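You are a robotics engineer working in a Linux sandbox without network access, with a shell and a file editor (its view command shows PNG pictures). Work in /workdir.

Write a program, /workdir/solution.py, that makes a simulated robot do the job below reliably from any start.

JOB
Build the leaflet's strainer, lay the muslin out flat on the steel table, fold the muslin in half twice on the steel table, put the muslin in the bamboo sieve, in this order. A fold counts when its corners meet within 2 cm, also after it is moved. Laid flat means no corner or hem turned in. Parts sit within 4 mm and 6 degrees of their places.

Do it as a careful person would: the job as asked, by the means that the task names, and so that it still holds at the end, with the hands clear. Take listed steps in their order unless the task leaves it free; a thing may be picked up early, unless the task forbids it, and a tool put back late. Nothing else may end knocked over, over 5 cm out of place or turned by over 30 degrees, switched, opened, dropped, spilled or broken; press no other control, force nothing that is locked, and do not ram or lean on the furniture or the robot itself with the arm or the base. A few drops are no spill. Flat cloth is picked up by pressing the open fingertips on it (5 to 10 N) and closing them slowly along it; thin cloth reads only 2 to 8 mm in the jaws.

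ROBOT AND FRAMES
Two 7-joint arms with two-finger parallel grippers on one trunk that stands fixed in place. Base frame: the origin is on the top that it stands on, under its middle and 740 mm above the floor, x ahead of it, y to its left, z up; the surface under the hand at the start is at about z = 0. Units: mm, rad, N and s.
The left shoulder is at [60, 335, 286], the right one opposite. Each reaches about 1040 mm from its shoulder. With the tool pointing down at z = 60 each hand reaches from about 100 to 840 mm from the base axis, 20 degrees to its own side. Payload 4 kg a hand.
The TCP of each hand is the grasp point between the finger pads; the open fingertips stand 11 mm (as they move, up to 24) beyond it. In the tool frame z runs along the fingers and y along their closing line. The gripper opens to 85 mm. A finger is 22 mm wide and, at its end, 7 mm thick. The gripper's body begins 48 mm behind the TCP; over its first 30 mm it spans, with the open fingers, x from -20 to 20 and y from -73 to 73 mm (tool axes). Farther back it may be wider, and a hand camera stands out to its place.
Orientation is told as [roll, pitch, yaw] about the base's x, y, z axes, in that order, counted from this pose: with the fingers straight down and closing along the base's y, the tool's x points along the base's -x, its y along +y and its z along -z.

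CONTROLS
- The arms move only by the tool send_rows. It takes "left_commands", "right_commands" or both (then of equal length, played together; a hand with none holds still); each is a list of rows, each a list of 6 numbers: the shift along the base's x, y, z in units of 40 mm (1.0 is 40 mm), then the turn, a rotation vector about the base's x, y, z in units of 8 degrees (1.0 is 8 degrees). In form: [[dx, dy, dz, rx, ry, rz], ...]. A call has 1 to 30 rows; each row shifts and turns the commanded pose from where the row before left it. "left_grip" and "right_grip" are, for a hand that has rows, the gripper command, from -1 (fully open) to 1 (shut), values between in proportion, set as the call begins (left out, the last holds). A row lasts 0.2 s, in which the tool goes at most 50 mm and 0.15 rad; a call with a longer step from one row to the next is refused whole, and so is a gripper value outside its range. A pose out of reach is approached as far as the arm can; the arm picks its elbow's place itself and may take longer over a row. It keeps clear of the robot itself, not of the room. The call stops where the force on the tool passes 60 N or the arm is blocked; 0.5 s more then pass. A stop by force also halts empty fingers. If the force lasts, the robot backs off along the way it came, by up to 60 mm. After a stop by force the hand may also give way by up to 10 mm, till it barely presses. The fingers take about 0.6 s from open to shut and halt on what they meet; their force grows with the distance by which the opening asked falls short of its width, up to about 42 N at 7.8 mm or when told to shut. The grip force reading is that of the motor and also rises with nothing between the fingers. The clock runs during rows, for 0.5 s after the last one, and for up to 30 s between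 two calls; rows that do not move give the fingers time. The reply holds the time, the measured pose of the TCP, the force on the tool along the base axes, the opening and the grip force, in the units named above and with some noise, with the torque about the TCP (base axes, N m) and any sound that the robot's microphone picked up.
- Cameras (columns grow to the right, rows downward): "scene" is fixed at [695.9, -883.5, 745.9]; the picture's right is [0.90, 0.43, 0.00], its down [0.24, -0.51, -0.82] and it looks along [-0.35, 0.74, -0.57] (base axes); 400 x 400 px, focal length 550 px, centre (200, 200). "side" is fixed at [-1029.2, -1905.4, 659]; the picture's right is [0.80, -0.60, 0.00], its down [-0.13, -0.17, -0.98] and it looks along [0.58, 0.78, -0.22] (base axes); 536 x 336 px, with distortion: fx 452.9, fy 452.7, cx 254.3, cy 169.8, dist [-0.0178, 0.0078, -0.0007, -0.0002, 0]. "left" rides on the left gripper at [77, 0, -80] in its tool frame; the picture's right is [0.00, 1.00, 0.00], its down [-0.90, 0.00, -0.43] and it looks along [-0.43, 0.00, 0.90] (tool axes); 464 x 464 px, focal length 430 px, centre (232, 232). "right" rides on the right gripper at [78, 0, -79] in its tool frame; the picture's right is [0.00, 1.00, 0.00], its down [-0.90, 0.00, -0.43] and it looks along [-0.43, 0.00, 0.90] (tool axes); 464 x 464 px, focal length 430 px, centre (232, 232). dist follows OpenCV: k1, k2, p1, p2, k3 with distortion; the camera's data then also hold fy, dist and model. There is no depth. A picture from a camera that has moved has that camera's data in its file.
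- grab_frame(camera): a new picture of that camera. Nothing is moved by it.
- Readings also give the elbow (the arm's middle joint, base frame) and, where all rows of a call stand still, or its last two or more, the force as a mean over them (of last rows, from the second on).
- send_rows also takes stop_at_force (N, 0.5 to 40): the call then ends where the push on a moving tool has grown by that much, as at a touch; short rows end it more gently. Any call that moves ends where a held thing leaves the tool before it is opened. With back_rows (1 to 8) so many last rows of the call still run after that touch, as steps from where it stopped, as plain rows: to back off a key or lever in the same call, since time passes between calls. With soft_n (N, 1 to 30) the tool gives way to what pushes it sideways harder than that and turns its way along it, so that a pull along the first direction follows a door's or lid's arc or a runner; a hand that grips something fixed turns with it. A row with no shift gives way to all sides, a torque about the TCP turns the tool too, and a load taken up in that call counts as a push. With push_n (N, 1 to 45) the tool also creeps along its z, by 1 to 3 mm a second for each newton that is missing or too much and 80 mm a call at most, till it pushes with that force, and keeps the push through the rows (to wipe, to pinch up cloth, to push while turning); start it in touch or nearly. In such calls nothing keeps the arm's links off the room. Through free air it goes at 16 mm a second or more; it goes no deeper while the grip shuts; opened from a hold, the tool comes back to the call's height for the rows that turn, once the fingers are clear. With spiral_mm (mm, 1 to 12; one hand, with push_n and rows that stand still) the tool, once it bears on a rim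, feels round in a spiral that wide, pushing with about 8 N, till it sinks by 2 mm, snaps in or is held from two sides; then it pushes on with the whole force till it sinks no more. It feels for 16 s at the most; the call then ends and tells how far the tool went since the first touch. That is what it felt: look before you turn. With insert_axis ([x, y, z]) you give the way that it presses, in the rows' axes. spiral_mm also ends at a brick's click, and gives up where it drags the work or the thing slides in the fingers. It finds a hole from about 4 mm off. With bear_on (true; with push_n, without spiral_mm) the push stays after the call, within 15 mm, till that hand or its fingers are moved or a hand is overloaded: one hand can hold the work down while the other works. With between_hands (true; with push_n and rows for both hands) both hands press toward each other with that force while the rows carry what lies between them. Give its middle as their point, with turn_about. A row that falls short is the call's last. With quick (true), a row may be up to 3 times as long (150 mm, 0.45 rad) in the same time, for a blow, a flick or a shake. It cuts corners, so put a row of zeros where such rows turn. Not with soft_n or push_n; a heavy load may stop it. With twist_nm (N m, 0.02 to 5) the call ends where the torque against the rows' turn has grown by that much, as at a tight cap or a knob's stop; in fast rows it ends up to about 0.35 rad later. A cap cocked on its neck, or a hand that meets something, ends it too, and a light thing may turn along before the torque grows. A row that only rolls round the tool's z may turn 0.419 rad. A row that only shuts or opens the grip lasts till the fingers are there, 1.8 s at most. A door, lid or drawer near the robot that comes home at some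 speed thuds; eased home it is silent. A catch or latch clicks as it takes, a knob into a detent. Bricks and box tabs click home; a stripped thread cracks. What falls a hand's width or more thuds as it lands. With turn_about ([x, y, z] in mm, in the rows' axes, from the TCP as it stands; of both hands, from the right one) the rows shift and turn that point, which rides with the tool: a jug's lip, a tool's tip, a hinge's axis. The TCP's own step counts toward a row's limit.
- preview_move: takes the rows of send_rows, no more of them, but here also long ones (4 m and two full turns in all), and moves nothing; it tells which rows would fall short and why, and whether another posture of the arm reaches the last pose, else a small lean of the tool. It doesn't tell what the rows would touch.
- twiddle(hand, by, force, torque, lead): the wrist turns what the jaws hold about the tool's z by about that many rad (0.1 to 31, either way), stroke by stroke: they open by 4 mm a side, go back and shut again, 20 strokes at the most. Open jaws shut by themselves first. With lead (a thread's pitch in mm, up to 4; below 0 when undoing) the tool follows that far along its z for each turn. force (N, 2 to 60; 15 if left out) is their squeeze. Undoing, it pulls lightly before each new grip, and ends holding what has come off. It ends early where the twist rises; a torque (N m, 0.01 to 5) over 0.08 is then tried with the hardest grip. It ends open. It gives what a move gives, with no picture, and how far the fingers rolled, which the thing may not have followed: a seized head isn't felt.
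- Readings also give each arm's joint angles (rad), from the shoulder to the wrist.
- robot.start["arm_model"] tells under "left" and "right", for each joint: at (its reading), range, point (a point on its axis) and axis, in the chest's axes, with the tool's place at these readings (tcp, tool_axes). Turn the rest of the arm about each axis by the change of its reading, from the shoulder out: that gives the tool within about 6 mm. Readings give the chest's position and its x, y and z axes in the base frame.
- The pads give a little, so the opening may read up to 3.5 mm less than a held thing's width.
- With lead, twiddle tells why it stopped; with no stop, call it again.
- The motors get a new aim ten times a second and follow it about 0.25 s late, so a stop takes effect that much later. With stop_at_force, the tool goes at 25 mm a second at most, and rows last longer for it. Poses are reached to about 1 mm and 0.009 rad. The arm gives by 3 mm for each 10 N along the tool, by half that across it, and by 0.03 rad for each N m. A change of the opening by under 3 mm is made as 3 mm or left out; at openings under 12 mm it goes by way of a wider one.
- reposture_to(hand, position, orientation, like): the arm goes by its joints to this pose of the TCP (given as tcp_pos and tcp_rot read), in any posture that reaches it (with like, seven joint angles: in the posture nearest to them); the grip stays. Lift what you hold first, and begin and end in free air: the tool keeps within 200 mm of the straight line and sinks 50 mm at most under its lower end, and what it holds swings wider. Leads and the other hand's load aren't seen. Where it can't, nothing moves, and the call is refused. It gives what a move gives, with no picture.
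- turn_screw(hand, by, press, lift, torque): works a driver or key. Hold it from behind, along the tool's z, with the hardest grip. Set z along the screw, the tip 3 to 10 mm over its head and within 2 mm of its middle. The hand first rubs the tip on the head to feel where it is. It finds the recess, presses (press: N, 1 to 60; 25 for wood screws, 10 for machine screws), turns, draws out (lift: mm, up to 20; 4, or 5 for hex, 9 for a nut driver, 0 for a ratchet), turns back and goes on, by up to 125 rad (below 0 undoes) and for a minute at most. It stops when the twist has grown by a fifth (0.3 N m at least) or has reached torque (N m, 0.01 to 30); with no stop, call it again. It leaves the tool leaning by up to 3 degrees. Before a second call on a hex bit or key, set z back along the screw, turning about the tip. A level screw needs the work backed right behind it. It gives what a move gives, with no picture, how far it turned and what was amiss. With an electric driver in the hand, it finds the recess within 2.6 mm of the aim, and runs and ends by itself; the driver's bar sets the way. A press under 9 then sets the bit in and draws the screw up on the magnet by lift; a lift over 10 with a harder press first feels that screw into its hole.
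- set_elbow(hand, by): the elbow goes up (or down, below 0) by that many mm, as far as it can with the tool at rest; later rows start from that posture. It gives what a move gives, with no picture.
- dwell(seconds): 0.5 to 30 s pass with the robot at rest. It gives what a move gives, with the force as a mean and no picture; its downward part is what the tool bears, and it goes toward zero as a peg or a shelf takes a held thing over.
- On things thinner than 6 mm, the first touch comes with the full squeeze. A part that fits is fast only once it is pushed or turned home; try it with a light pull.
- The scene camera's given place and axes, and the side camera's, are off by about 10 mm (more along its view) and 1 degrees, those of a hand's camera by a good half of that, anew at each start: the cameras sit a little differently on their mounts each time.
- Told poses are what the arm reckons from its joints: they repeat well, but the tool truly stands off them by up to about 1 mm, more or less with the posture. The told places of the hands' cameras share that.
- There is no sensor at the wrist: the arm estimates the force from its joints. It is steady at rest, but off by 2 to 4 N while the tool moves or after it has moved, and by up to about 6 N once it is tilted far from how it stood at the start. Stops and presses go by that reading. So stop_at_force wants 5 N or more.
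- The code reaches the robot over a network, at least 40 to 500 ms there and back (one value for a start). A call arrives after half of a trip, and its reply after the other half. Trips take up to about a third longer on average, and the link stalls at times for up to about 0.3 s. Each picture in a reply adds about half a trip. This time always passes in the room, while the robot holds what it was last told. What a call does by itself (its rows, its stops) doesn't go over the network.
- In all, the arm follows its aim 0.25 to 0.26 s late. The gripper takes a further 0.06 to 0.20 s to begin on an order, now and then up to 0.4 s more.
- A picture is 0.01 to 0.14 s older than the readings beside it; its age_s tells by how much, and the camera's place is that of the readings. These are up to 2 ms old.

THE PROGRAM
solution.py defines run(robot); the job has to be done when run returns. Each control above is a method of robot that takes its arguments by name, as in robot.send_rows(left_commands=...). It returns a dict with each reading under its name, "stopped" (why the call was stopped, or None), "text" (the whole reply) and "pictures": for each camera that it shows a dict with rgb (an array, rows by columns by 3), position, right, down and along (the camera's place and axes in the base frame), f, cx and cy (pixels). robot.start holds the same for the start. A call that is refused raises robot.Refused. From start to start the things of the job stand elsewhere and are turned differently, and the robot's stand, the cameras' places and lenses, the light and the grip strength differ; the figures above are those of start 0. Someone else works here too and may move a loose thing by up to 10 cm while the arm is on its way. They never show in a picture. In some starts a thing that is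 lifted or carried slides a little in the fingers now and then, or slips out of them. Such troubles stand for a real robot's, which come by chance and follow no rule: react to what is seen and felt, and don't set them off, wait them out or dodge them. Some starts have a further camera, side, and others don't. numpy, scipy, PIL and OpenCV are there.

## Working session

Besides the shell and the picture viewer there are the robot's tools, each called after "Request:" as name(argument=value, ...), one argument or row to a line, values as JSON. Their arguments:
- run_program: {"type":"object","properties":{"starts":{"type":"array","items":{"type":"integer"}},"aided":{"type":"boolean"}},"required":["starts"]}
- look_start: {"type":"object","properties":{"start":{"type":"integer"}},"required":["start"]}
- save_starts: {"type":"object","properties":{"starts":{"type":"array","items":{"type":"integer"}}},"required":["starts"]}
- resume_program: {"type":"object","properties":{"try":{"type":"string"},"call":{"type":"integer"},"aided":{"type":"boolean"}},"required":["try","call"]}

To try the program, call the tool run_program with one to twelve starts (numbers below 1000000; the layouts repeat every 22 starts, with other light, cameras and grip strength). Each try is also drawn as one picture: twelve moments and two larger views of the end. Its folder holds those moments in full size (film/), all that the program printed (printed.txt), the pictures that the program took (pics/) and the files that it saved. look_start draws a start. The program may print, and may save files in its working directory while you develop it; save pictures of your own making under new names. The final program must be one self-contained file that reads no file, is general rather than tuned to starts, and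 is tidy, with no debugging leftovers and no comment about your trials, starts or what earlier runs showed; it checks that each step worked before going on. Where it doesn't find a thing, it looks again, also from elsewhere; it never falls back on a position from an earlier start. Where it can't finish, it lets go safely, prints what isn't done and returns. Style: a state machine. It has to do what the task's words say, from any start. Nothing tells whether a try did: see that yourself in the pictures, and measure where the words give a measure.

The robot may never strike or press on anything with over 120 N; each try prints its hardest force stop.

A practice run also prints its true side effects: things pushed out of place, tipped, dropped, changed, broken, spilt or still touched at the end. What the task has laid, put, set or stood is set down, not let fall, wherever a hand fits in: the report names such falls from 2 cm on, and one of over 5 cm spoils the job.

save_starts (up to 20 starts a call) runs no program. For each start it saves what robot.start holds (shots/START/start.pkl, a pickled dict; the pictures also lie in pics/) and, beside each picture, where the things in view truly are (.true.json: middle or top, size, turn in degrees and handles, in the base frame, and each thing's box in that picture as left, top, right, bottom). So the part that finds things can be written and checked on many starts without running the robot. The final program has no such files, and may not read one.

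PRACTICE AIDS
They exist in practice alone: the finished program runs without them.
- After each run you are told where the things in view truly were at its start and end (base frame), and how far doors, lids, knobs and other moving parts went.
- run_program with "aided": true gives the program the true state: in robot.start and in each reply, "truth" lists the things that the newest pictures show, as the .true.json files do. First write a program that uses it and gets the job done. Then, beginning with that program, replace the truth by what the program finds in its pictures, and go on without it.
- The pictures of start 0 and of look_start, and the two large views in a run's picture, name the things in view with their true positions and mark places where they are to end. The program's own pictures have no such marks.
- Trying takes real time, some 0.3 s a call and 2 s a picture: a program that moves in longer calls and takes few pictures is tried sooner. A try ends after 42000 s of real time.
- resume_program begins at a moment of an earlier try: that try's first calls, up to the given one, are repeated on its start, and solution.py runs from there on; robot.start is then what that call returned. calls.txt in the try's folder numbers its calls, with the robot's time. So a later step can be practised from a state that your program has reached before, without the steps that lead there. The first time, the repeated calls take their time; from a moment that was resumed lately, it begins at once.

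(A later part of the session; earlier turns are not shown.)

```bash
cd /workdir; cat src/70_job.py src/60_courses.py
```

```text
# ---------------------------------------------------------------- the state machine

State = Enum("State", "SURVEY INSPECT ADD_BATTEN ADD_SIEVE ASSESS LAY_OUT SMOOTH SHIFT TURN FOLD UNFOLD PRESS "
                      "CHECK_CORNERS STOW VERIFY RETRIEVE DONE")


class Job:
    """Each state's action gives the next state. A setback leads to the state's fallback, which looks again."""

    def __init__(self, robot):
        self.robot, self.room = robot, Room()
        self.arms = Arms(robot, self.room)
        self.strainer = Strainer(self.arms, self.room)
        self.muslin = None
        self.built = self.laid_flat = False
        self.after_inspection = State.ASSESS
        # For each state: its action, its fallback, and how often it may be entered.
        self.states = {
            State.SURVEY: (self.survey, State.SURVEY, 3),
            State.INSPECT: (self.inspect, State.INSPECT, 36),
            State.ADD_BATTEN: (self.add_batten, State.INSPECT, 16),
            State.ADD_SIEVE: (self.add_sieve, State.INSPECT, 8),
            State.ASSESS: (self.assess, State.VERIFY, 150),
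            State.LAY_OUT: (self.lay_out, State.ASSESS, 30),
            State.SMOOTH: (self.smooth, State.ASSESS, 30),
            State.SHIFT: (self.shift, State.ASSESS, 10),
            State.TURN: (self.turn, State.ASSESS, 10),
            State.FOLD: (self.fold, State.ASSESS, 40),
            State.UNFOLD: (self.unfold, State.ASSESS, 10),
            State.PRESS: (self.press, State.ASSESS, 25),
            State.CHECK_CORNERS: (self.check_corners, State.SHIFT, 25),
            State.STOW: (self.stow, State.VERIFY, 10),
            State.VERIFY: (self.verify, State.VERIFY, 20),
            State.RETRIEVE: (self.retrieve, State.VERIFY, 6)}

    def run(self):
        state, entries = State.SURVEY, Counter()
        while state is not State.DONE:
            action, fallback, limit = self.states[state]
            entries[state] += 1
            if entries[state] > limit:
                break
            note('STATE', state.name)
            try:
                state = action()
            except OutOfReach as setback:
                note('SETBACK', setback)
                print(f"{state.name}: {setback}")
                state = State.SHIFT
            except (Setback, self.robot.Refused) as setback:
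                note('SETBACK', setback)
                print(f"{state.name}: {setback}")
                state = fallback
                with suppress(Setback, self.robot.Refused):
                    self.arms.settle()
        with suppress(Setback, self.robot.Refused):
            self.arms.settle()
        print("Done." if state is State.DONE else "Not done: " + ", ".join(self.steps_left()) + ".")

    def steps_left(self):
        steps = {"building the strainer": self.built, "laying the muslin out flat": self.laid_flat,
                 "folding the muslin twice": self.laid_flat and self.muslin.folds == 2, "putting the muslin in the sieve": False}
        return [step for step, done in steps.items() if not done]

    @property
    def sieve(self):
        return self.strainer.parts[SIEVE][0]

    def survey(self):
        self.strainer.survey()
        return State.INSPECT

    def inspect(self):
        strainer = self.strainer
        strainer.inspect_pan()
        note('pan', strainer.pan.pose, [(p.pose, round(p.match, 2)) for k in SEATS for p in strainer.parts[k]], true('pan'), true('sieve'))
        self.built = not strainer.free_seats(SIEVE)
        if not self.built:
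            self.after_inspection = State.VERIFY if self.muslin else State.ASSESS
            return State.ADD_BATTEN if strainer.free_seats(BATTEN) and not strainer.parts[SIEVE] else State.ADD_SIEVE
        self.muslin, strainer.tolerance = self.muslin or Muslin(self.arms, self.room), 4.0
        keep(self)
        return self.after_inspection

    def add_batten(self):
        self.strainer.add(BATTEN)
        return State.INSPECT

    def add_sieve(self):
        self.strainer.add(SIEVE)
        return State.INSPECT

    def assess(self):
        """Looks at the muslin and chooses what it needs. After a fold that has gone wrong it is laid out anew."""
        muslin = self.muslin
        muslin.look()
        if muslin.outline.points[:, 1].max() > self.room.left_edge - 10:
            return State.SHIFT
        if muslin.folds and muslin.cover < 1.35:
            if not muslin.is_folded_evenly():
                return State.UNFOLD
            if muslin.folds == 2:
                return State.CHECK_CORNERS if muslin.presses > muslin.short_bites else State.PRESS
            return State.TURN if abs(wrap(muslin.facing - 180)) > 20 else State.FOLD
        muslin.folds = 0
        if muslin.is_in_shape() and muslin.is_neat():
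            self.laid_flat = True
            return State.FOLD
        return State.SMOOTH if muslin.is_in_shape() and muslin.yields_to_smoothing() else State.LAY_OUT

    def lay_out(self):
        self.muslin.lay_out()
        return State.ASSESS

    def smooth(self):
        self.muslin.smooth()
        return State.ASSESS

    def shift(self):
        self.muslin.shift()
        return State.ASSESS

    def turn(self):
        self.muslin.turn()
        return State.ASSESS

    def fold(self):
        self.muslin.fold()
        return State.ASSESS

    def unfold(self):
        self.muslin.unfold()
        return State.ASSESS

    def press(self):
        self.muslin.press()
        return State.ASSESS

    def check_corners(self):
        if self.muslin.corner_gap() > 21:
            return State.UNFOLD
        self.after_inspection = State.STOW
        return State.INSPECT

    def stow(self):
        self.muslin.stow(self.sieve)
        return State.VERIFY

    def verify(self):
        if not self.muslin.look_into(self.sieve):
            return State.ASSESS
        self.after_inspection = State.DONE
        return State.INSPECT if self.muslin.lies_folded_in(self.sieve) else State.RETRIEVE

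    def retrieve(self):
        self.muslin.retrieve(self.sieve)
        return State.VERIFY


def run(robot):
    Job(robot).run()


# ---------------------------------------------------------------- courses for the muslin

HEM = 315   # the muslin's side

# The fingertips' way down with hanging cloth: how far beyond the middle of its place, how high, and how far pointing back.
TRAILING = ((-234, 330, 0), (-69, 150, 0), (92, 34, 20), (136, 8, 20))
LAYING = ((-230, 330, 45), (-230, 250, 45), (-150, 185, 38), (-69, 120, 30), (92, 34, 20), (136, 8, 20))
UNFURLING = ((-230, 420, 45), (-230, 330, 45), (-60, 190, 35), (175, 34, 20), (215, 8, 20))
DRAPING = ((-170, 175, 45), (-170, 85, 45), (-65, 40, 35), (70, 8, 28))

# The folded muslin's corners are slid over the table's edge and taken there by their faces, with a level hand.
OVERHANG, BITE = 42, 38
FOUR_LAYERS = 2.5   # the least that they read between the fingers
# The fingertips' way up from there, and their way down along a diagonal of the sieve, going backwards.
LIFTING = ((0, -11, -90), (4, 25, -65), (25, 90, -35), (70, 170, -15), (100, 250, 0))
STOWING = ((104, 245, -20), (99, 185, -20), (34, 140, -25), (-31, 75, -30), (-58, 34, -33))


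@dataclass(frozen=True)
class Stack:
    """How to handle the muslin with so many layers."""
    size: tuple
    opening: float   # of the fingers before a pinch
    propped: float   # their opening after it from which they stand on a ridge
    skim: float      # the height at which a fingertip passes just over it
    pinches: tuple   # at each end of a crease: how far ahead of it, how far inside the edge, and how far leaning out


STACKS = (Stack((HEM, HEM), 35, 7, 2.5, ((1.2, 20, 0), (1.8, 20, 0))),
          Stack((HEM, 154), 50, 5.3, 4.5, ((-2, 25, 9), (1, 17, 21))),
          Stack((154, 154), 30, 0, 4.5, ()))


def span_of(poses):
    """From the right hand's fingertips to the left hand's."""
    return fingertips(poses["left"]) - fingertips(poses["right"])


def widened(poses, span):
    """The two hands' poses, with their fingertips so far apart."""
    way = span_of(poses)
    return {hand: p + pose(*SIDE[hand] * unit(way) * (span - length(way)) / 2) for hand, p in poses.items()}


def raised(poses, z):
    return {hand: p + pose(z=z) for hand, p in poses.items()}


@dataclass(frozen=True)
class Leeway:
    """How freely the hands may lean from their ideal poses."""
    give: tuple = (45, 45, 35)         # the yaw, pitch and roll that cost as much as a pose at the limit
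    first: tuple = (YAW, PITCH, ROLL)  # the angles that may change at the first pose
    then: tuple = None                 # the give after that, if the hands should keep to their first lean


AT_A_TIP = Leeway(first=(YAW, PITCH))
AT_AN_EDGE = Leeway((22, 40, 35), (PITCH,))
IN_A_FOLD = Leeway((22, 40, 35), (PITCH,), (8, 12, 22))
IN_A_STROKE = Leeway((45, 25, 35))
IN_A_SLIDE = Leeway((1, 40, 1), (PITCH,), (1, 1, 1))
HELD_FLAT = Leeway((8, 8, 30), ())


def plan_course(room, stations, limit=np.inf, leeway=Leeway()):
    """Leans the hands to suit, at each of these poses of their fingertips. Gives the cost and the hands' poses."""
    def leaning(station, leans):
        return {hand: holding(tip + lean) for (hand, tip), lean in zip(station.items(), leans)}

    hands = list(stations[0])
    leans = usual = np.zeros((len(hands), 6))
    give, worst, course = leeway.give, 0.0, []
    for station in stations:
        suited = [station] + stations[-1:] * bool(leeway.then and not course)

        def cost(leans, before=leans):
            return (max(awkwardness(room, leaning(each, leans)) for each in suited)
                    + ((np.vstack([leans - usual, leans - before])[:, 3:] / give) ** 2).sum() / 3)

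        changes = [way * change.reshape(-1, 6) for j, change in enumerate(np.eye(leans.size)) for way in (6, -6)
                   if j % 6 in ((YAW, PITCH, ROLL) if course else leeway.first)]
        least, improving = cost(leans), True
        while improving and least > 0.02:
            improving = False
            for change in changes:
                if (value := cost(leans + change)) < least - 0.003:
                    least, leans, improving = value, leans + change, True
        if len(suited) > 1:
            usual, give = leans, leeway.then
        course.append(leaning(station, leans))
        on_the_way = zip(*(between(course[-2:][0][hand], course[-1][hand], 4) for hand in hands))
        worst = max(worst, least, *(awkwardness(room, dict(zip(hands, pair))) for pair in on_the_way))
        if worst > limit:
            return np.inf, None
    return worst, course


# Which hand takes the left end of a line of cloth, and how each is turned to it.
TWO_HANDED = list(itertools.product((HANDS, HANDS[::-1]), itertools.product((90, 270), repeat=2)))
ONE_HANDED = [([hand], [yaw]) for hand in HANDS for yaw in (90, 270)]


def line(middle, span, splay=0.0):
    """The poses of the left and the right end of a line that lies across this pose, each so far turned outward."""
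    return [placed(middle, pose(0, side * span / 2, 0, side * splay)) for side in (1, -1)]


def plan_line(room, lines, leeway, limit=4.0, holds=TWO_HANDED):
    """The easiest way to hold a line of cloth by its ends and take it through these places: the cost and the course.

    Each place is given as the poses of the line's left and right end.
    """
    best = np.inf, None
    for hold in holds:
        stations = [{} for _ in lines]
        for ends, hand, yaw in zip(zip(*lines), *hold):
            tips = [placed(end, pose(yaw=yaw)) for end in ends]
            for station, tip in zip(stations, tips):
                station[hand] = tip + unwound(hand, tips[0]) - tips[0]
        cost, course = plan_course(room, stations, min(limit, best[0]), leeway)
        if course:
            best = cost, course
    return best


def edge_pose(left, right):
    """The pose midway between two points that has them to its left and its right."""
    return pose(*(left + right)[:2] / 2, 0, heading(left - right) - 90)


@dataclass
class Grasp:
    """Two places for pinching the muslin, in anticlockwise order, each as a pose that points out of the cloth."""
    places: list
    splay: float   # how far they are turned away from each other once the hem between them is straight
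    span: float    # how far apart they are then

    @property
    def leeway(self):
        return AT_A_TIP if self.splay else AT_AN_EDGE


def grasp_tips(a, b, inset):
    return Grasp([pose(*tip.place - inset * tip.outward, 0, heading(tip.outward)) for tip in (a, b)], 45, HEM - 28)


def grasp_hem(points):
    """Pinches square on a hem that runs through these points, near its ends."""
    inset, depth, lean, places = 28, 8.5, 2, []
    for run, side in ((points, -1), (points[::-1], 1)):
        near, place, far = (run[(length(run - run[0]) > inset + more).argmax()] for more in (-10, 0, 25))
        outward = side * across(unit(far - near))
        places.append(pose(*place - depth * outward, 0, heading(outward), lean))
    return Grasp(places, 0, HEM - 2 * inset)


def creases_of(outline, folds):
    """The ends of the lines that halve the cloth. Where it lies skewed, they are turned to share out the miss."""
    corners = outline.corners if folds else outline.extremes
    halves = (corners + np.roll(corners, -1, axis=0)) / 2
    for k in range(0, 4, 1 + folds):
        way = unit(halves[k - 1] - halves[k - 3])
        skew = (halves[k] - halves[k - 2]) @ way
        yield halves[[k, k - 2]] - np.outer((1, -1), 0.15 * skew * way)


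def slide_to(room, outline, outward, places, cost=lambda place: 0):
    """The way of the cloth's middle to where it has room to turn this side to the left, and on to the best of these places."""
    start, turn = pose(*outline.middle, 0, heading(outward)), wrap(90 - heading(outward))
    rim = to_local(start, at_height(outline.points, 5))
    goal = min((pose(*place, 0, start[YAW] + turn) for place in places),
               key=lambda p: cost(p[:2]) + max(0, 1 - room.distances(to_base(p, rim)).min() / 45))
    swept = np.vstack([to_base(pose(yaw=start[YAW] + share * turn), rim[::6]) for share in np.linspace(0, 1, 13)])
    swept = cv2.convexHull(np.float32(swept[:, :2]))[:, 0]
    swept = np.vstack(between(swept, np.roll(swept, 1, axis=0), 5))
    hubs = Grid((200, 0), (480, room.left_edge), 10).points.reshape(-1, 2)
    free = room.distances(at_height(hubs[:, None] + swept, 5).reshape(-1, 3)).reshape(len(hubs), -1).min(axis=1)
    free = np.minimum(free, room.left_edge + 30 - hubs[:, 1] - swept[:, 1].max())
    hub = hubs[(np.minimum(free, 35) - (length(hubs - goal[:2]) + length(hubs - start[:2])) / 20).argmax()]
    return [start, pose(*hub, 0, start[YAW]), pose(*hub, 0, goal[YAW]), goal]


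def slide_to_edge(room, outline, corner):
    """The way to where this corner juts over the table's edge."""
    y = room.left_edge + OVERHANG - length(corner - outline.middle)
    return slide_to(room, outline, corner - outline.middle, [(x, y) for x in (360, 340, 320, 300)])


def slide_to_hands(room, outline, outward):
    """The way to where the hands can come close together on the doubled cloth."""
    def cost(place):
        ends = {"left": pose(53, 0, 0, 180, -9), "right": pose(-60, 0, 0, 360, -21)}
        return awkwardness(room, {hand: holding(pose(*place) + end) for hand, end in ends.items()}) + length(place - [360, 200]) / 1000

    return slide_to(room, outline, outward, Grid((260, 160), (390, room.left_edge - 185), 20).points.reshape(-1, 2), cost)


def along(frame, path):
    """The poses of a path that is given by distance ahead, height and tilt."""
    return [placed(frame, pose(ahead, 0, z)) + pose(pitch=tilt) for ahead, z, tilt in path]


def plan_stowing(room, corner, sieve):
    """The course for lifting the muslin by this corner and laying it along a diagonal of the sieve."""
    up = along(pose(corner[0], corner[1] - BITE, 0, -90), LIFTING)
    down = along(pose(*sieve[:2], sieve[2] + 4, wrap(sieve[YAW], 90) - 45), STOWING)
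    path = [*up, *between(up[-1] + pose(z=80), down[0], 4), *down[1:]]
    return plan_line(room.without(PAN, BATTEN, SIEVE), [[p] for p in path], HELD_FLAT, holds=ONE_HANDED[:2])[1]


def trailing(start, middle, angle, path):
    """The way of a line of cloth up till it hangs free, over to a lane and down into it."""
    lane = pose(*middle, 0, start[YAW] + wrap(angle - start[YAW]))
    down = along(lane, path)
    up = start + pose(z=down[0][2])
    return [up, *between(up, down[0], 1 + int(abs(lane[YAW] - start[YAW]) / 35)), *down[1:]]


def lanes_in(room):
    """For each direction of laying, the cost and the best place for the muslin's middle."""
    middles, half = Grid((220, -60), (460, 300), 10).points.reshape(-1, 2), HEM / 2
    rim = half * np.array([p for p in itertools.product(np.linspace(-1, 1, 9), repeat=2) if 1 in np.abs(p)])
    corners = half * box_corners([(-1, 1)] * 2)
    lanes = []
    for angle in range(0, 360, 15):
        def laid(points):
            return middles[:, None] + points @ axes_of(pose(yaw=angle))[:2, :2].T

        def free(points, z):
            return room.distances(at_height(laid(points), z).reshape(-1, 3)).reshape(len(middles), -1)

        needs = ((free(rim, 10), 55, 45), (free(corners, 10), 70, 45), (free(rim, 160), 110, 55),
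                 (free(rim - [90, 0], 10), 25, 65), (room.left_edge - laid(corners)[..., 1], 50, 35),
                 (length(laid(corners) - SHOULDER["left"][:2]), 230, 90))
        costs = sum((np.maximum(margin - distances.min(axis=1), 0) / scale) ** 2 for distances, margin, scale in needs)
        costs += (length(middles - [360, 0]) / 900) ** 2
        lanes.append((costs.min(), angle, middles[costs.argmin()], TRAILING))
    for x in range(270, 381, 20):
        middle = np.array([x, room.left_edge - 200])
        free = room.distances(at_height(middle + rim, 10)).min()
        if free > 12:
            lanes.append((abs(x - 301) / 1e5 - 1.5 + (max(0, 55 - free) / 45) ** 2, 270, middle, LAYING))
    return lanes


def shortfall(outline):
    """By how much each of the outline's sides is too short."""
    return np.maximum(HEM - outline.sides, 0)


def strokes_for(outline, diagonal):
    """Strokes (end, direction, length) out to each corner that is turned in or too near its neighbour."""
    corners, missing = outline.corners, shortfall(outline)
    for k, dent in enumerate(outline.dents):
        hems, strokes = unit(corners[k] - corners[[(k + 1) % 4, k - 1]]), []
        for hem, other, short in zip(hems, hems[::-1], missing[[k, k - 1]]):
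            if short > 16 or dent > 12 and not diagonal:
                strokes.append((corners[k] - max(14, dent) * other + (15 + short) * hem, hem, min(2 * (dent + short) + 55, 150)))
        if diagonal and dent > 12:
            yield corners[k] + 8 * hems.sum(axis=0), unit(hems.sum(axis=0)), np.clip(2 * dent + 50, 75, 150)
        yield from strokes


def holds_for(corners, start, outward):
    """The best places for holding the cloth with these corners down against a stroke from this start."""
    places = (start - back * outward + side * aside * across(outward)
              for aside in (0, 40, 70, 100) for back in (140, 180, 110, 85, 60, 35) for side in (1, -1)[:1 + bool(aside)]
              if np.hypot(back, aside) > 80)
    return [place for place in places if cv2.pointPolygonTest(np.float32(corners), place.tolist(), True) > 20][:5]


def hem_cost(outline, a, b):
    """Low where the outline between two tips looks like a whole hem between two corners."""
    span = length(b.place - a.place)
    bulge = (outline.stretch(a, b) - a.place) @ -across(unit(b.place - a.place))
    return (max(HEM - 10 - span, 4 * (span - HEM - 5), 0) / 100 + bulge.max() / 30 - bulge.min() / 100
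            + sum(max(tip.angle - 92, (tip.angle - 92) / 6) for tip in (a, b)) / 40)
```

```bash
cd /workdir; cat src/65_muslin.py
```

```text
# ---------------------------------------------------------------- the muslin

class OutOfReach(Setback):
    """The muslin lies where the hands cannot work on it."""


class Muslin:
    """Spreads, folds and carries the muslin."""

    def __init__(self, arms, room):
        self.arms, self.room = arms, room
        self.lanes = lanes_in(room)
        self.place, self.outline = min(self.lanes)[2], None
        self.folds = 0
        self.facing = 0.0                       # the heading of the side that was last held
        self.loose = 4                          # where the folded muslin's corners lie, in eighths of a turn from there
        self.flaws = []                         # how rumpled it was before each smoothing since it was last put down
        self.tried, self.hoped = [], 0.0        # where it was last held, and the cover that should have come of it
        self.presses = self.short_bites = 0     # how often the folded corners were pressed, and one of them was missed
        self.shifts = self.misses = 0

    # ---- looking

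    def glance(self, place):
        """A view from each hand, looking back towards the robot, where the steel mirrors least."""
        place = np.clip(place, (230, -90), (420, 170))
        return self.arms.look_from({
            hand: self.arms.viewpoint(hand, at_height(place + [-15, 50 * SIDE[hand]], 0), 560,
                                      [180 + 35 * SIDE[hand]], (20, 28)) for hand in HANDS})

    def look(self):
        """Finds the outline, and looks from elsewhere for as long as that shows more of it."""
        views, place, unseen = [], self.place, np.inf
        for elsewhere in ((330, -60), (330, 260), (200, 60), None):
            views += self.glance(place)
            self.outline, place = find_cloth(views, self.room), elsewhere
            if self.outline is not None:
                if not 12 <= len(self.outline.hidden) < unseen - 8:
                    break
                place, unseen = self.outline.hidden.mean(axis=0), len(self.outline.hidden)
        if self.outline is None:
            raise Setback("the muslin is not in view on the table")
        self.place = self.outline.middle
        a, b, c, d = self.outline.corners if self.cover > 0.8 else self.outline.box
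        self.facing += wrap(heading(b + c - a - d) + 90 - self.facing, 180 if self.folds == 1 else 90)
        note('LOOK', len(views), round(self.outline.area / HEM ** 2, 2), self.outline.sides, self.outline.dents, self.place, true('muslin'))

    def check_edges(self, hands, places):
        """Makes sure, from close by, that the muslin's edges still run through these places."""
        views = [self.arms.look(hand) for hand in hands]
        for place in places:
            outward = unit(place - self.place)
            found = [hem_beyond(view, place + aside * across(outward), outward, 28) for view in views for aside in (-45, 0, 45)]
            note('hems', found)
            if not any(beyond is not None and abs(beyond) < 9 for beyond in found) and not self.misses:
                self.misses += 1
                raise Setback("the muslin's edge is not where it was")

    def towards(self, eighths):
        return direction(self.facing + 45 * eighths)

    @property
    def stack(self):
        return STACKS[self.folds]

    @property
    def cover(self):
        """The area that it covers, as a share of what it should."""
        return self.outline.area / np.prod(self.stack.size)

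    @property
    def flaw(self):
        return np.maximum([*self.outline.dents - 8, *shortfall(self.outline) - 10], 0).sum()

    def is_in_shape(self):
        """Whether it lacks no more than smoothing."""
        if self.cover < 0.8 or self.outline.area < 0.88 * self.outline.size.prod():
            return False
        return (self.outline.sides < np.tile(self.stack.size, 2) + 18 + 30 * bool(self.folds)).all()

    @property
    def excess(self):
        """By how much each side is too long. Corners that do not meet add half their distance to the sides between them."""
        ends = self.outline.extremes
        return length(np.roll(ends, -1, axis=0) - ends) - np.tile(self.stack.size, 2)

    def is_folded_evenly(self):
        excess = self.excess
        note('EXCESS', excess)
        if self.folds == 1:
            return self.is_in_shape() and excess[1::2].max() < 7.5 and excess.max() < 14
        return (self.is_in_shape() and excess.max() < 10.5 and (excess + np.roll(excess, 1)).max() < 14.5
                and self.outline.dents.max() < 19 and self.short_bites < 2)

    def corner_gap(self):
        """How far apart the folded muslin's corners are. In a low view across it, those that stand up seem to lie farther out."""
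        corner = self.loose_corner
        outward = unit(corner - self.place)
        self.arms.park("right")
        view = self.arms.look_at("left", at_height(corner - 20 * outward, 0), 360, heading(outward) + np.array([0, 25]), [58])
        eye = view.camera()[0]
        edges = sharp_edges(view, Grid(tuple(corner - 60), (corner[0] + 60, min(corner[1] + 60, self.room.left_edge - 8)), 1.0))
        real = ((self.outline.points - eye[:2]) @ outward).max()
        seeming = np.max((edges - eye[:2]) @ outward - 3.5, initial=real)
        note('RISE', eye[2] * (1 - real / seeming), len(edges), np.hypot(eye[2] * (1 - real / seeming), 2 * self.excess.max()))
        return np.hypot(eye[2] * (1 - real / seeming), 2 * self.excess.max())

    @property
    def loose_corner(self):
        return max(self.outline.extremes, key=self.towards(self.loose).dot)

    def is_neat(self):
        """Whether no corner or hem is turned in. A corner that only curls up looks a little blunt however often it is stroked."""
        passes = min(len(self.flaws), 2)
        return (self.cover > 0.915 and self.outline.dents.max() <= 12 + 2 * passes
                and shortfall(self.outline).max() <= 16 + 5 * passes)

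    def yields_to_smoothing(self):
        return len(self.flaws) < 2 or len(self.flaws) < 5 and self.flaw < self.flaws[-1] - 6

    def look_into(self, sieve):
        """Tells whether there is cloth in the sieve, and keeps its outline."""
        self.arms.park("left")
        self.outline = find_cloth_in(sieve, self.arms.look_at("right", sieve.pose[:3], 370, [270], [0]))
        note('END', self.outline and (self.cover, self.excess), true('muslin'))
        return self.outline is not None

    def lies_folded_in(self, sieve):
        reach = np.abs(to_local(sieve.pose, at_height(self.outline.points, sieve.pose[2]))).max()
        return self.folds == 2 and reach < 106 and 0.75 < self.cover < 1.15 and self.excess.max() < 15

    # ---- handling

    def follow(self, course, step=30, **options):
        return self.arms.move({hand: [poses[hand] for poses in course] for hand in course[0]}, step=step, **options)

    def carry(self, course, first, last, step):
        """Follows part of a course. If a hand has lost the cloth, takes it back to where the course began."""
        arms = self.arms
        try:
            self.follow(course[first:last], step)
            if min(map(arms.opening, course[0])) < 0.4:
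                raise Slipped("the muslin is not between the fingers")
        except Setback:
            reached = np.argmin([sum(length(p - arms.pose(hand)) for hand, p in poses.items()) for poses in course[:last]])
            back = course[reached:0:-1] + [raised(course[0], 5)]
            self.follow(back, step, despite_slips=True)
            self.let_go(course[0])
            self.misses += 1
            raise

    def hover(self, poses, opening):
        self.arms.travel(raised(poses, 85), opening)

    def pinch(self, poses, gathered=None):
        """Presses the open fingertips on the cloth, gathers it between the hands if asked to, and closes them along it."""
        arms = self.arms
        arms.move({hand: placed(p, pose(z=self.stack.skim + 3.5)) for hand, p in poses.items()}, step=20, rest=2)
        note('off', [fingertips(arms.pose(h)) - fingertips(p) for h, p in poses.items()])
        arms.shift(poses, (0, 0, 0), rest=7, push_n=9)
        note('off', [fingertips(arms.pose(h)) - fingertips(p) for h, p in poses.items()])
        if gathered and length(span_of(gathered) - span_of(poses)) > 8:
            arms.move({hand: arms.pose(hand) + gathered[hand] - poses[hand] for hand in HANDS}, step=8, push_n=9)
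        arms.grip(poses, 0, push_n=9)
        note('pinched', [arms.opening(h) for h in poses], [fingertips(arms.pose(h)) - fingertips(p) for h, p in poses.items()])

    def clamp(self, course):
        """Takes the corners that jut over the table's edge between the level fingers, in the first pose of a course."""
        arms, ((hand, p),) = self.arms, course[0].items()
        beside = placed(p, pose(z=45))
        arms.travel({hand: beside + pose(z=130)}, 74)
        arms.move({hand: beside - pose(z=6)}, step=25, rest=2)
        snap(arms, 'b', course[0])
        arms.move({hand: p - pose(z=6)}, step=8, stop_at_force=9)
        arms.shift([hand], (0, 0, 6), rest=0)
        arms.grip([hand], 0, rest=1)
        note('pinched', [arms.opening(hand)], arms.force(hand))
        snap(arms, 'c', course[0])
        if arms.opening(hand) < FOUR_LAYERS:
            arms.grip([hand], 30, rest=1)
            arms.move({hand: [beside, beside + pose(z=200)]}, step=25)
            self.short_bites += 1
            raise Setback("the fingers have not taken all four corners")

    def let_go(self, poses, by=(0, 0, 20), opening=PINCH_OPENING):
        """Opens the fingers, draws them out of the cloth by this shift, and lifts them."""
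        self.arms.grip(poses, opening)
        self.arms.shift(poses, by, step=8, rest=0)
        self.arms.shift(poses, (0, 0, 70), step=25, rest=0)
        self.flaws = []

    def slide(self, options, opening=WIDE_OPEN):
        """Slides the muslin under spread fingertips through the easiest of these paths, each given after its cost."""
        best, plan = 4.0, None
        for extra, path in options:
            cost, course = plan_line(self.room, [[p] for p in path], IN_A_SLIDE, best - extra, ONE_HANDED)
            if course:
                best, plan = cost + extra, course
        note('SLIDE', best, plan)
        if plan is None:
            raise OutOfReach("the muslin cannot be slid that way")
        (hand,) = plan[0]
        self.arms.drag(hand, [poses[hand] + pose(z=2.5 * self.folds - 10.5) for poses in plan], opening)
        change = plan[-1][hand] - plan[0][hand]
        self.place, self.facing = self.place + change[:2], self.facing + change[YAW]

    def shift(self):
        """Draws it to a lane that suits the way it lies, or else a little way aside; a single layer by its leading edge."""
        yaw, rim = heading(self.outline.box[1] - self.outline.box[0]), self.outline.points
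        home = min(lane for lane in self.lanes if abs(wrap(lane[1] - yaw, 90)) <= 8 or not self.is_in_shape())[2] - self.place
        ways = [home] * (not self.misses) + [home + 45 * direction(270 + 135 * (self.shifts + k)) for k in range(8)]
        way = max(ways, key=lambda way: min(25, length(way), self.room.distances(at_height(rim + way, 5)).min(),
                                            self.room.left_edge - (rim + way)[:, 1].max() - 15))
        self.shifts, self.misses = self.shifts + 1, self.misses + 1
        lead = rim[(unit(rim - self.place) @ way).argmax()] - 35 * unit(way)
        starts = [(share, pose(*lead + share * (self.place - lead), 0, heading(way) + 90)) for share in (0, 0.5, 1)]
        self.slide(((abs(share - bool(self.folds)) + abs(turn) / 90, [start + pose(yaw=turn), start + pose(*way, 0, turn)])
                    for share, start in starts for turn in (0, 45, -45, 90)), WIDE_OPEN if self.is_in_shape() else 24)

    def slide_along(self, path):
        self.slide((turn / 300, [p + pose(yaw=turn) for p in path]) for turn in (0, 90))

    def turn(self):
        """Slides it round till its crease faces the robot."""
        self.slide_along(slide_to_hands(self.room, self.outline, self.towards(6)))

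    # ---- smoothing

    def plan_stroke(self, corners, end, outward, run):
        best, plan, start = 2.0, None, end - run * outward
        for rank, place in enumerate(holds_for(corners, start, outward)):
            for turn, (stroker, holder), yaw in itertools.product((90, 270, 0, 180), (HANDS, HANDS[::-1]),
                                                                  (heading(start - place), 180, 120, 240)):
                hold, first = unwound(holder, pose(*place, 0, yaw)), unwound(stroker, pose(*start, 0, heading(outward) + turn))
                extra = 0.15 * rank + 0.4 * (turn % 180 == 0)
                if extra < best:
                    stations = [{holder: hold, stroker: first + pose(*ahead * outward)} for ahead in (0, run)]
                    cost, course = plan_course(self.room, stations, best - extra, IN_A_STROKE)
                    if course:
                        best, plan = cost + extra - 0.05, (stroker, holder, course)
        return plan

    def stroke(self, corners, end, outward, run):
        """Holds the cloth down with one hand and brushes outward just over it with the other. Tells whether they could reach."""
        arms, plan = self.arms, self.plan_stroke(corners, end, outward, run)
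        if plan is None:
            note('UNREACHED', end, outward)
            return False
        stroker, holder, (first, last) = plan
        arms.travel({hand: p + pose(z=60) for hand, p in first.items()}, 0)
        arms.move({hand: p + pose(z=self.stack.skim) for hand, p in first.items()}, step=20)
        arms.shift([holder], (0, 0, 0), rest=3, push_n=12, bear_on=True)
        arms.move({stroker: last[stroker] + pose(z=self.stack.skim)}, step=5, stop_at_force=9)
        note('stroke', arms.readings['stopped'], stroker, first[stroker], arms.pose(stroker) - last[stroker], arms.force(stroker), arms.force(holder))
        arms.shift(HANDS, (0, 0, 60), step=20, grips=dict.fromkeys(HANDS, 14))
        return True

    def smooth(self):
        """Strokes out what is turned in, by turns along the hems and along the diagonals."""
        note('PASS', len(self.flaws))
        self.flaws.append(self.flaw)
        reached = [self.stroke(self.outline.corners, *stroke) for stroke in strokes_for(self.outline, len(self.flaws) % 2 == 0)]
        if reached and not any(reached):
            self.flaws.pop()
            raise OutOfReach("a corner of the muslin is out of reach")

    def press(self):
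        """Strokes the folded muslin's corners down."""
        corner = self.loose_corner
        outward = unit(corner - self.place)
        if not self.stroke(self.outline.corners, corner + 12 * outward, outward, 78):
            raise OutOfReach("the muslin's corners are out of reach")
        self.presses += 1

    # ---- laying out

    def grasps(self):
        """Ways to take hold of what may be the ends of a hem, the likeliest first."""
        outline = self.outline

        def cost(pair):
            tried = sum(length(tip.place - place) < 60 for tip in pair for place in self.tried)
            return hem_cost(outline, *pair) + tried * (0.3 + 0.3 * self.misses + 1.2 * (self.cover < self.hoped))

        if self.is_in_shape():
            order = sorted(range(4), key=lambda k: -outline.corners[[k - 1, k]].sum(axis=0) @ self.towards(0))
            return [grasp_hem(np.linspace(*outline.corners[[k - 1, k]], 150)) for k in order]
        pairs = sorted((pair for pair in itertools.permutations(outline.tips, 2) if length(pair[0].place - pair[1].place) > 130), key=cost)
        note('PAIR', [round(cost(pair), 2) for pair in pairs[:3]])
        return [grasp_hem(outline.stretch(a, b)) if self.cover > V['edge'] and max(a.angle, b.angle) < 125 and min(a.angle, b.angle) > 60
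                else grasp_tips(a, b, 16 + 5 * (self.misses % 3)) for a, b in pairs[:10]]

    def plan_laying(self, grasp, flipped):
        """The easiest way to lift the muslin and lay it in a lane, with the same or the other face up.

        Gives the course up, the course down, and the lane's middle and heading.
        """
        ends = [place.copy() for place in grasp.places[::1 if flipped else -1]]
        start, splay, way = edge_pose(*ends), 180 - grasp.splay if flipped else grasp.splay, (ends[0] - ends[1])[:2]
        span = min(length(way), HEM - 58)
        gathered = [end - pose(*side * unit(way) * (length(way) - span) / 2) for end, side in zip(ends, (1, -1))]
        lifting = [ends, gathered, [end + pose(z=60) for end in gathered]]
        holds = [hold for hold in TWO_HANDED if plan_line(self.room, lifting[:1], grasp.leeway, 2, [hold])[1]]
        for end, side in zip(itertools.chain(*lifting), itertools.cycle((1, -1))):
            end[YAW] = start[YAW] + side * splay + wrap(end[YAW] - start[YAW] - side * splay)
        best, plan = max(0, min(self.lanes)[0]) + 3, None
        for extra, angle, middle, path in sorted((cost + abs(wrap(lane[0] - start[YAW])) / 300, *lane) for cost, *lane in self.lanes):
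            if extra + 0.25 > best:
                break
            *over, lane = trailing(start, middle, angle, path[:1])
            lines = lifting + [line(p, span, splay) for p in (*over, lane)]
            down = trailing(lane, middle, angle, path)[1:]
            cost, course = plan_line(self.room, lines + [line(p, grasp.span, splay) for p in down], grasp.leeway, min(2, best - extra), holds)
            if course:
                best, plan = cost + extra, (course[:-len(path)], course[-len(path):], middle, angle)
        return plan

    def lay_out(self):
        """Lifts the muslin by what may be a hem, draws that taut and lays it out.

        One that is in shape already is flipped, so that corners tucked under it come to lie on top.
        """
        arms, in_shape = self.arms, self.is_in_shape()
        for grasp in self.grasps():
            plan = self.plan_laying(grasp, in_shape or self.cover < 0.5 or V['flip'])
            if plan:
                break
        else:
            raise OutOfReach("no hem of the muslin is within reach")
        up, down, middle, angle = plan
        note('GRASP', grasp.splay, in_shape, 'quick' * (len(down) < 5), angle, middle)
        self.tried, self.hoped = [fingertips(p) for p in up[0].values()], 0.0
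        self.hover(up[0], STACKS[0].opening)
        self.pinch(up[0], up[1])
        self.carry(up[1:], 1, 2, 30)
        self.follow(up[3:], 40, despite_slips=True)
        if grasp.span > length(span_of(up[-1])) + 8:
            taut = self.follow(down[:1], 3, stop_at_force=7, despite_slips=True)
            down = [widened(poses, length(span_of({hand: arms.pose(hand) for hand in HANDS})) - 6 * taut) for poses in down]
            if taut:
                down = plan_course(self.room, [{hand: tip_of(p) for hand, p in poses.items()} for poses in down])[1]
        note('stretch', grasp.span, length(span_of(down[0])), [arms.opening(h) for h in HANDS])
        down = [widened(poses, length(span_of(poses)) - 2) for poses in down[1:]]
        self.follow(down, despite_slips=True)
        self.tried, self.hoped = [fingertips(p) for p in down[-1].values()], self.cover + 0.1
        self.place, self.facing, self.misses = middle, angle, 0
        self.let_go(down[-1], (*14 * direction(angle), 30), 24)

    # ---- folding and stowing

    def plan_fold(self):
        """The easiest way to lift the muslin by a line across its middle and lay it in a lane, doubled.

        Gives the course, that line's ends, and the lane's middle and heading.
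        """
        options = [(abs(wrap(270 - edge_pose(*ends)[YAW])) / 400 + abs(x - 400) / 500, ends, np.array([x, self.room.left_edge - 125]), 270)
                   for ends in creases_of(self.outline, self.folds) for x in range(310, 431, 30)]
        retry, best, plan = (0, 3, -3, 1.5, -1.5)[self.misses % 5], 4.0, None
        for extra, ends, middle, angle in sorted(options, key=lambda option: option[0]):
            if extra + 0.2 > best:
                break
            start, half = placed(edge_pose(*ends), pose(retry)), length(ends[0] - ends[1]) / 2
            lines = [[placed(p, pose(ahead, side * (half - inset - (p is not start)), roll=-side * lean))
                      for side, (ahead, inset, lean) in zip((1, -1), self.stack.pinches)]
                     for p in (start, start + pose(z=40), *trailing(start, middle, angle, DRAPING))]
            cost, course = plan_line(self.room, lines, IN_A_FOLD, min(2.5, best - extra))
            if course:
                best, plan = cost + extra, (course, ends, middle, angle)
        note('FOLD', self.folds, best, plan and ([p[3:] for p in plan[0][0].values()], [p[3:] for p in plan[0][-1].values()], plan[1:]))
        return plan

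    def fold(self):
        """Lifts the muslin by its middle, so that its halves come to hang edge on edge, and trails them onto the table.

        Fingers that stay far apart are propped on a ridge and do not hold the inner layer: they spread it out again.
        """
        plan = self.plan_fold()
        if plan is None:
            raise OutOfReach("the muslin's middle is out of reach")
        course, ends, middle, angle = plan
        self.hover(course[0], self.stack.opening)
        self.check_edges(HANDS, ends)
        self.pinch(course[0])
        if max(map(self.arms.opening, HANDS)) > self.stack.propped and self.misses < 2 + 3 * self.folds:
            self.arms.grip(HANDS, self.stack.opening, push_n=9)
            self.arms.shift(HANDS, (0, 0, 70), step=25)
            self.misses += 1
            note('PROPPED')
            return
        self.carry(course, 1, 3, 20)
        self.carry(course, 3, -3, 30)
        self.follow(course[-3:], 17, despite_slips=True)
        self.loose = 4 - self.folds * int(np.sign((ends[0] - ends[1]) @ self.towards(4)))
        self.place, self.facing, self.folds = middle, angle, self.folds + 1
        self.misses = self.presses = self.short_bites = 0
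        self.let_go(course[-1], (*20 * direction(angle), 24), 20)

    def trail_from(self, room, starts, opening, way_down):
        """Lifts the muslin with one hand, in the easiest of these poses, and trails it onto the table."""
        best, plan = np.inf, None
        for (extra, angle, middle, _), start in itertools.product(sorted(self.lanes), starts):
            if extra < best:
                path = [start, start + pose(z=60)] + trailing(start, middle, angle, way_down)
                cost, course = plan_line(room, [[p] for p in path], AT_A_TIP, min(2, best - extra), ONE_HANDED)
                if course:
                    best, plan = cost + extra - 0.1, (course, middle, angle)
        note('UNFOLD', best, plan and (plan[0][0], plan[1:]))
        if plan is None:
            raise OutOfReach("the muslin cannot be lifted from where it lies")
        course, self.place, angle = plan
        self.arms.travel({"right": ASIDE} if "left" in course[0] else {"left": PARKED["left"]})
        self.hover(course[0], opening)
        self.pinch(course[0])
        self.carry(course, 1, 2, 30)
        self.folds, self.tried, self.hoped = 0, [], 0.0
        self.follow(course[2:], 40, despite_slips=True)
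        self.let_go(course[-1], (*14 * direction(angle), 30), 24)

    def unfold(self):
        """Lifts the top layer alone by its corner till the folds fall open."""
        outward = unit(self.towards(self.loose) + self.towards(2) * (self.folds == 1))
        start = pose(*max(self.outline.extremes, key=outward.dot) - 48 * outward, 0, heading(outward))
        self.trail_from(self.room, [start, start + pose(yaw=180)], 30, UNFURLING)

    def retrieve(self, sieve):
        """Takes the muslin out of the sieve again."""
        places = to_base(sieve.pose, at_height(Grid((-55, -55), (56, 56), 10).points.reshape(-1, 2), 4))
        place = max(places, key=lambda place: cv2.pointPolygonTest(self.outline.points, place[:2].tolist(), True))
        self.folds = 0
        self.trail_from(self.room.without(BATTEN, SIEVE), [pose(*place, yaw) for yaw in (0, 90)], 45, TRAILING)

    def stow(self, sieve):
        """Takes all four corners of the folded muslin at the table's edge, and trails it into the sieve."""
        corner = self.loose_corner
        path = slide_to_edge(self.room, self.outline, corner)
        course = plan_stowing(self.room, to_base(path[-1], to_local(path[0], at_height(corner, 0))), sieve.pose)
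        note('STOW', course and [c['left'][3:] for c in course[:1] + course[-5:]])
        if course is None:
            raise OutOfReach("the folded muslin is out of reach")
        self.slide_along(path)
        slid = find_cloth(self.glance(self.place), self.room)
        note('slid', slid and slid.middle - path[-1][:2])
        if slid is None or length(slid.middle + [0, OVERHANG / 5] - path[-1][:2]) > 16:
            raise Setback("the muslin has not come to the table's edge")
        self.arms.travel({"right": ASIDE})
        self.clamp(course)
        self.carry(course, 1, 3, 20)
        self.carry(course, 3, -4, 30)
        snap(self.arms, 'o', course[0])
        self.follow(course[-4:], 15, despite_slips=True)
        self.let_go(course[0], 40 * axes_of(course[-1]["left"])[:, 2], 16)
```

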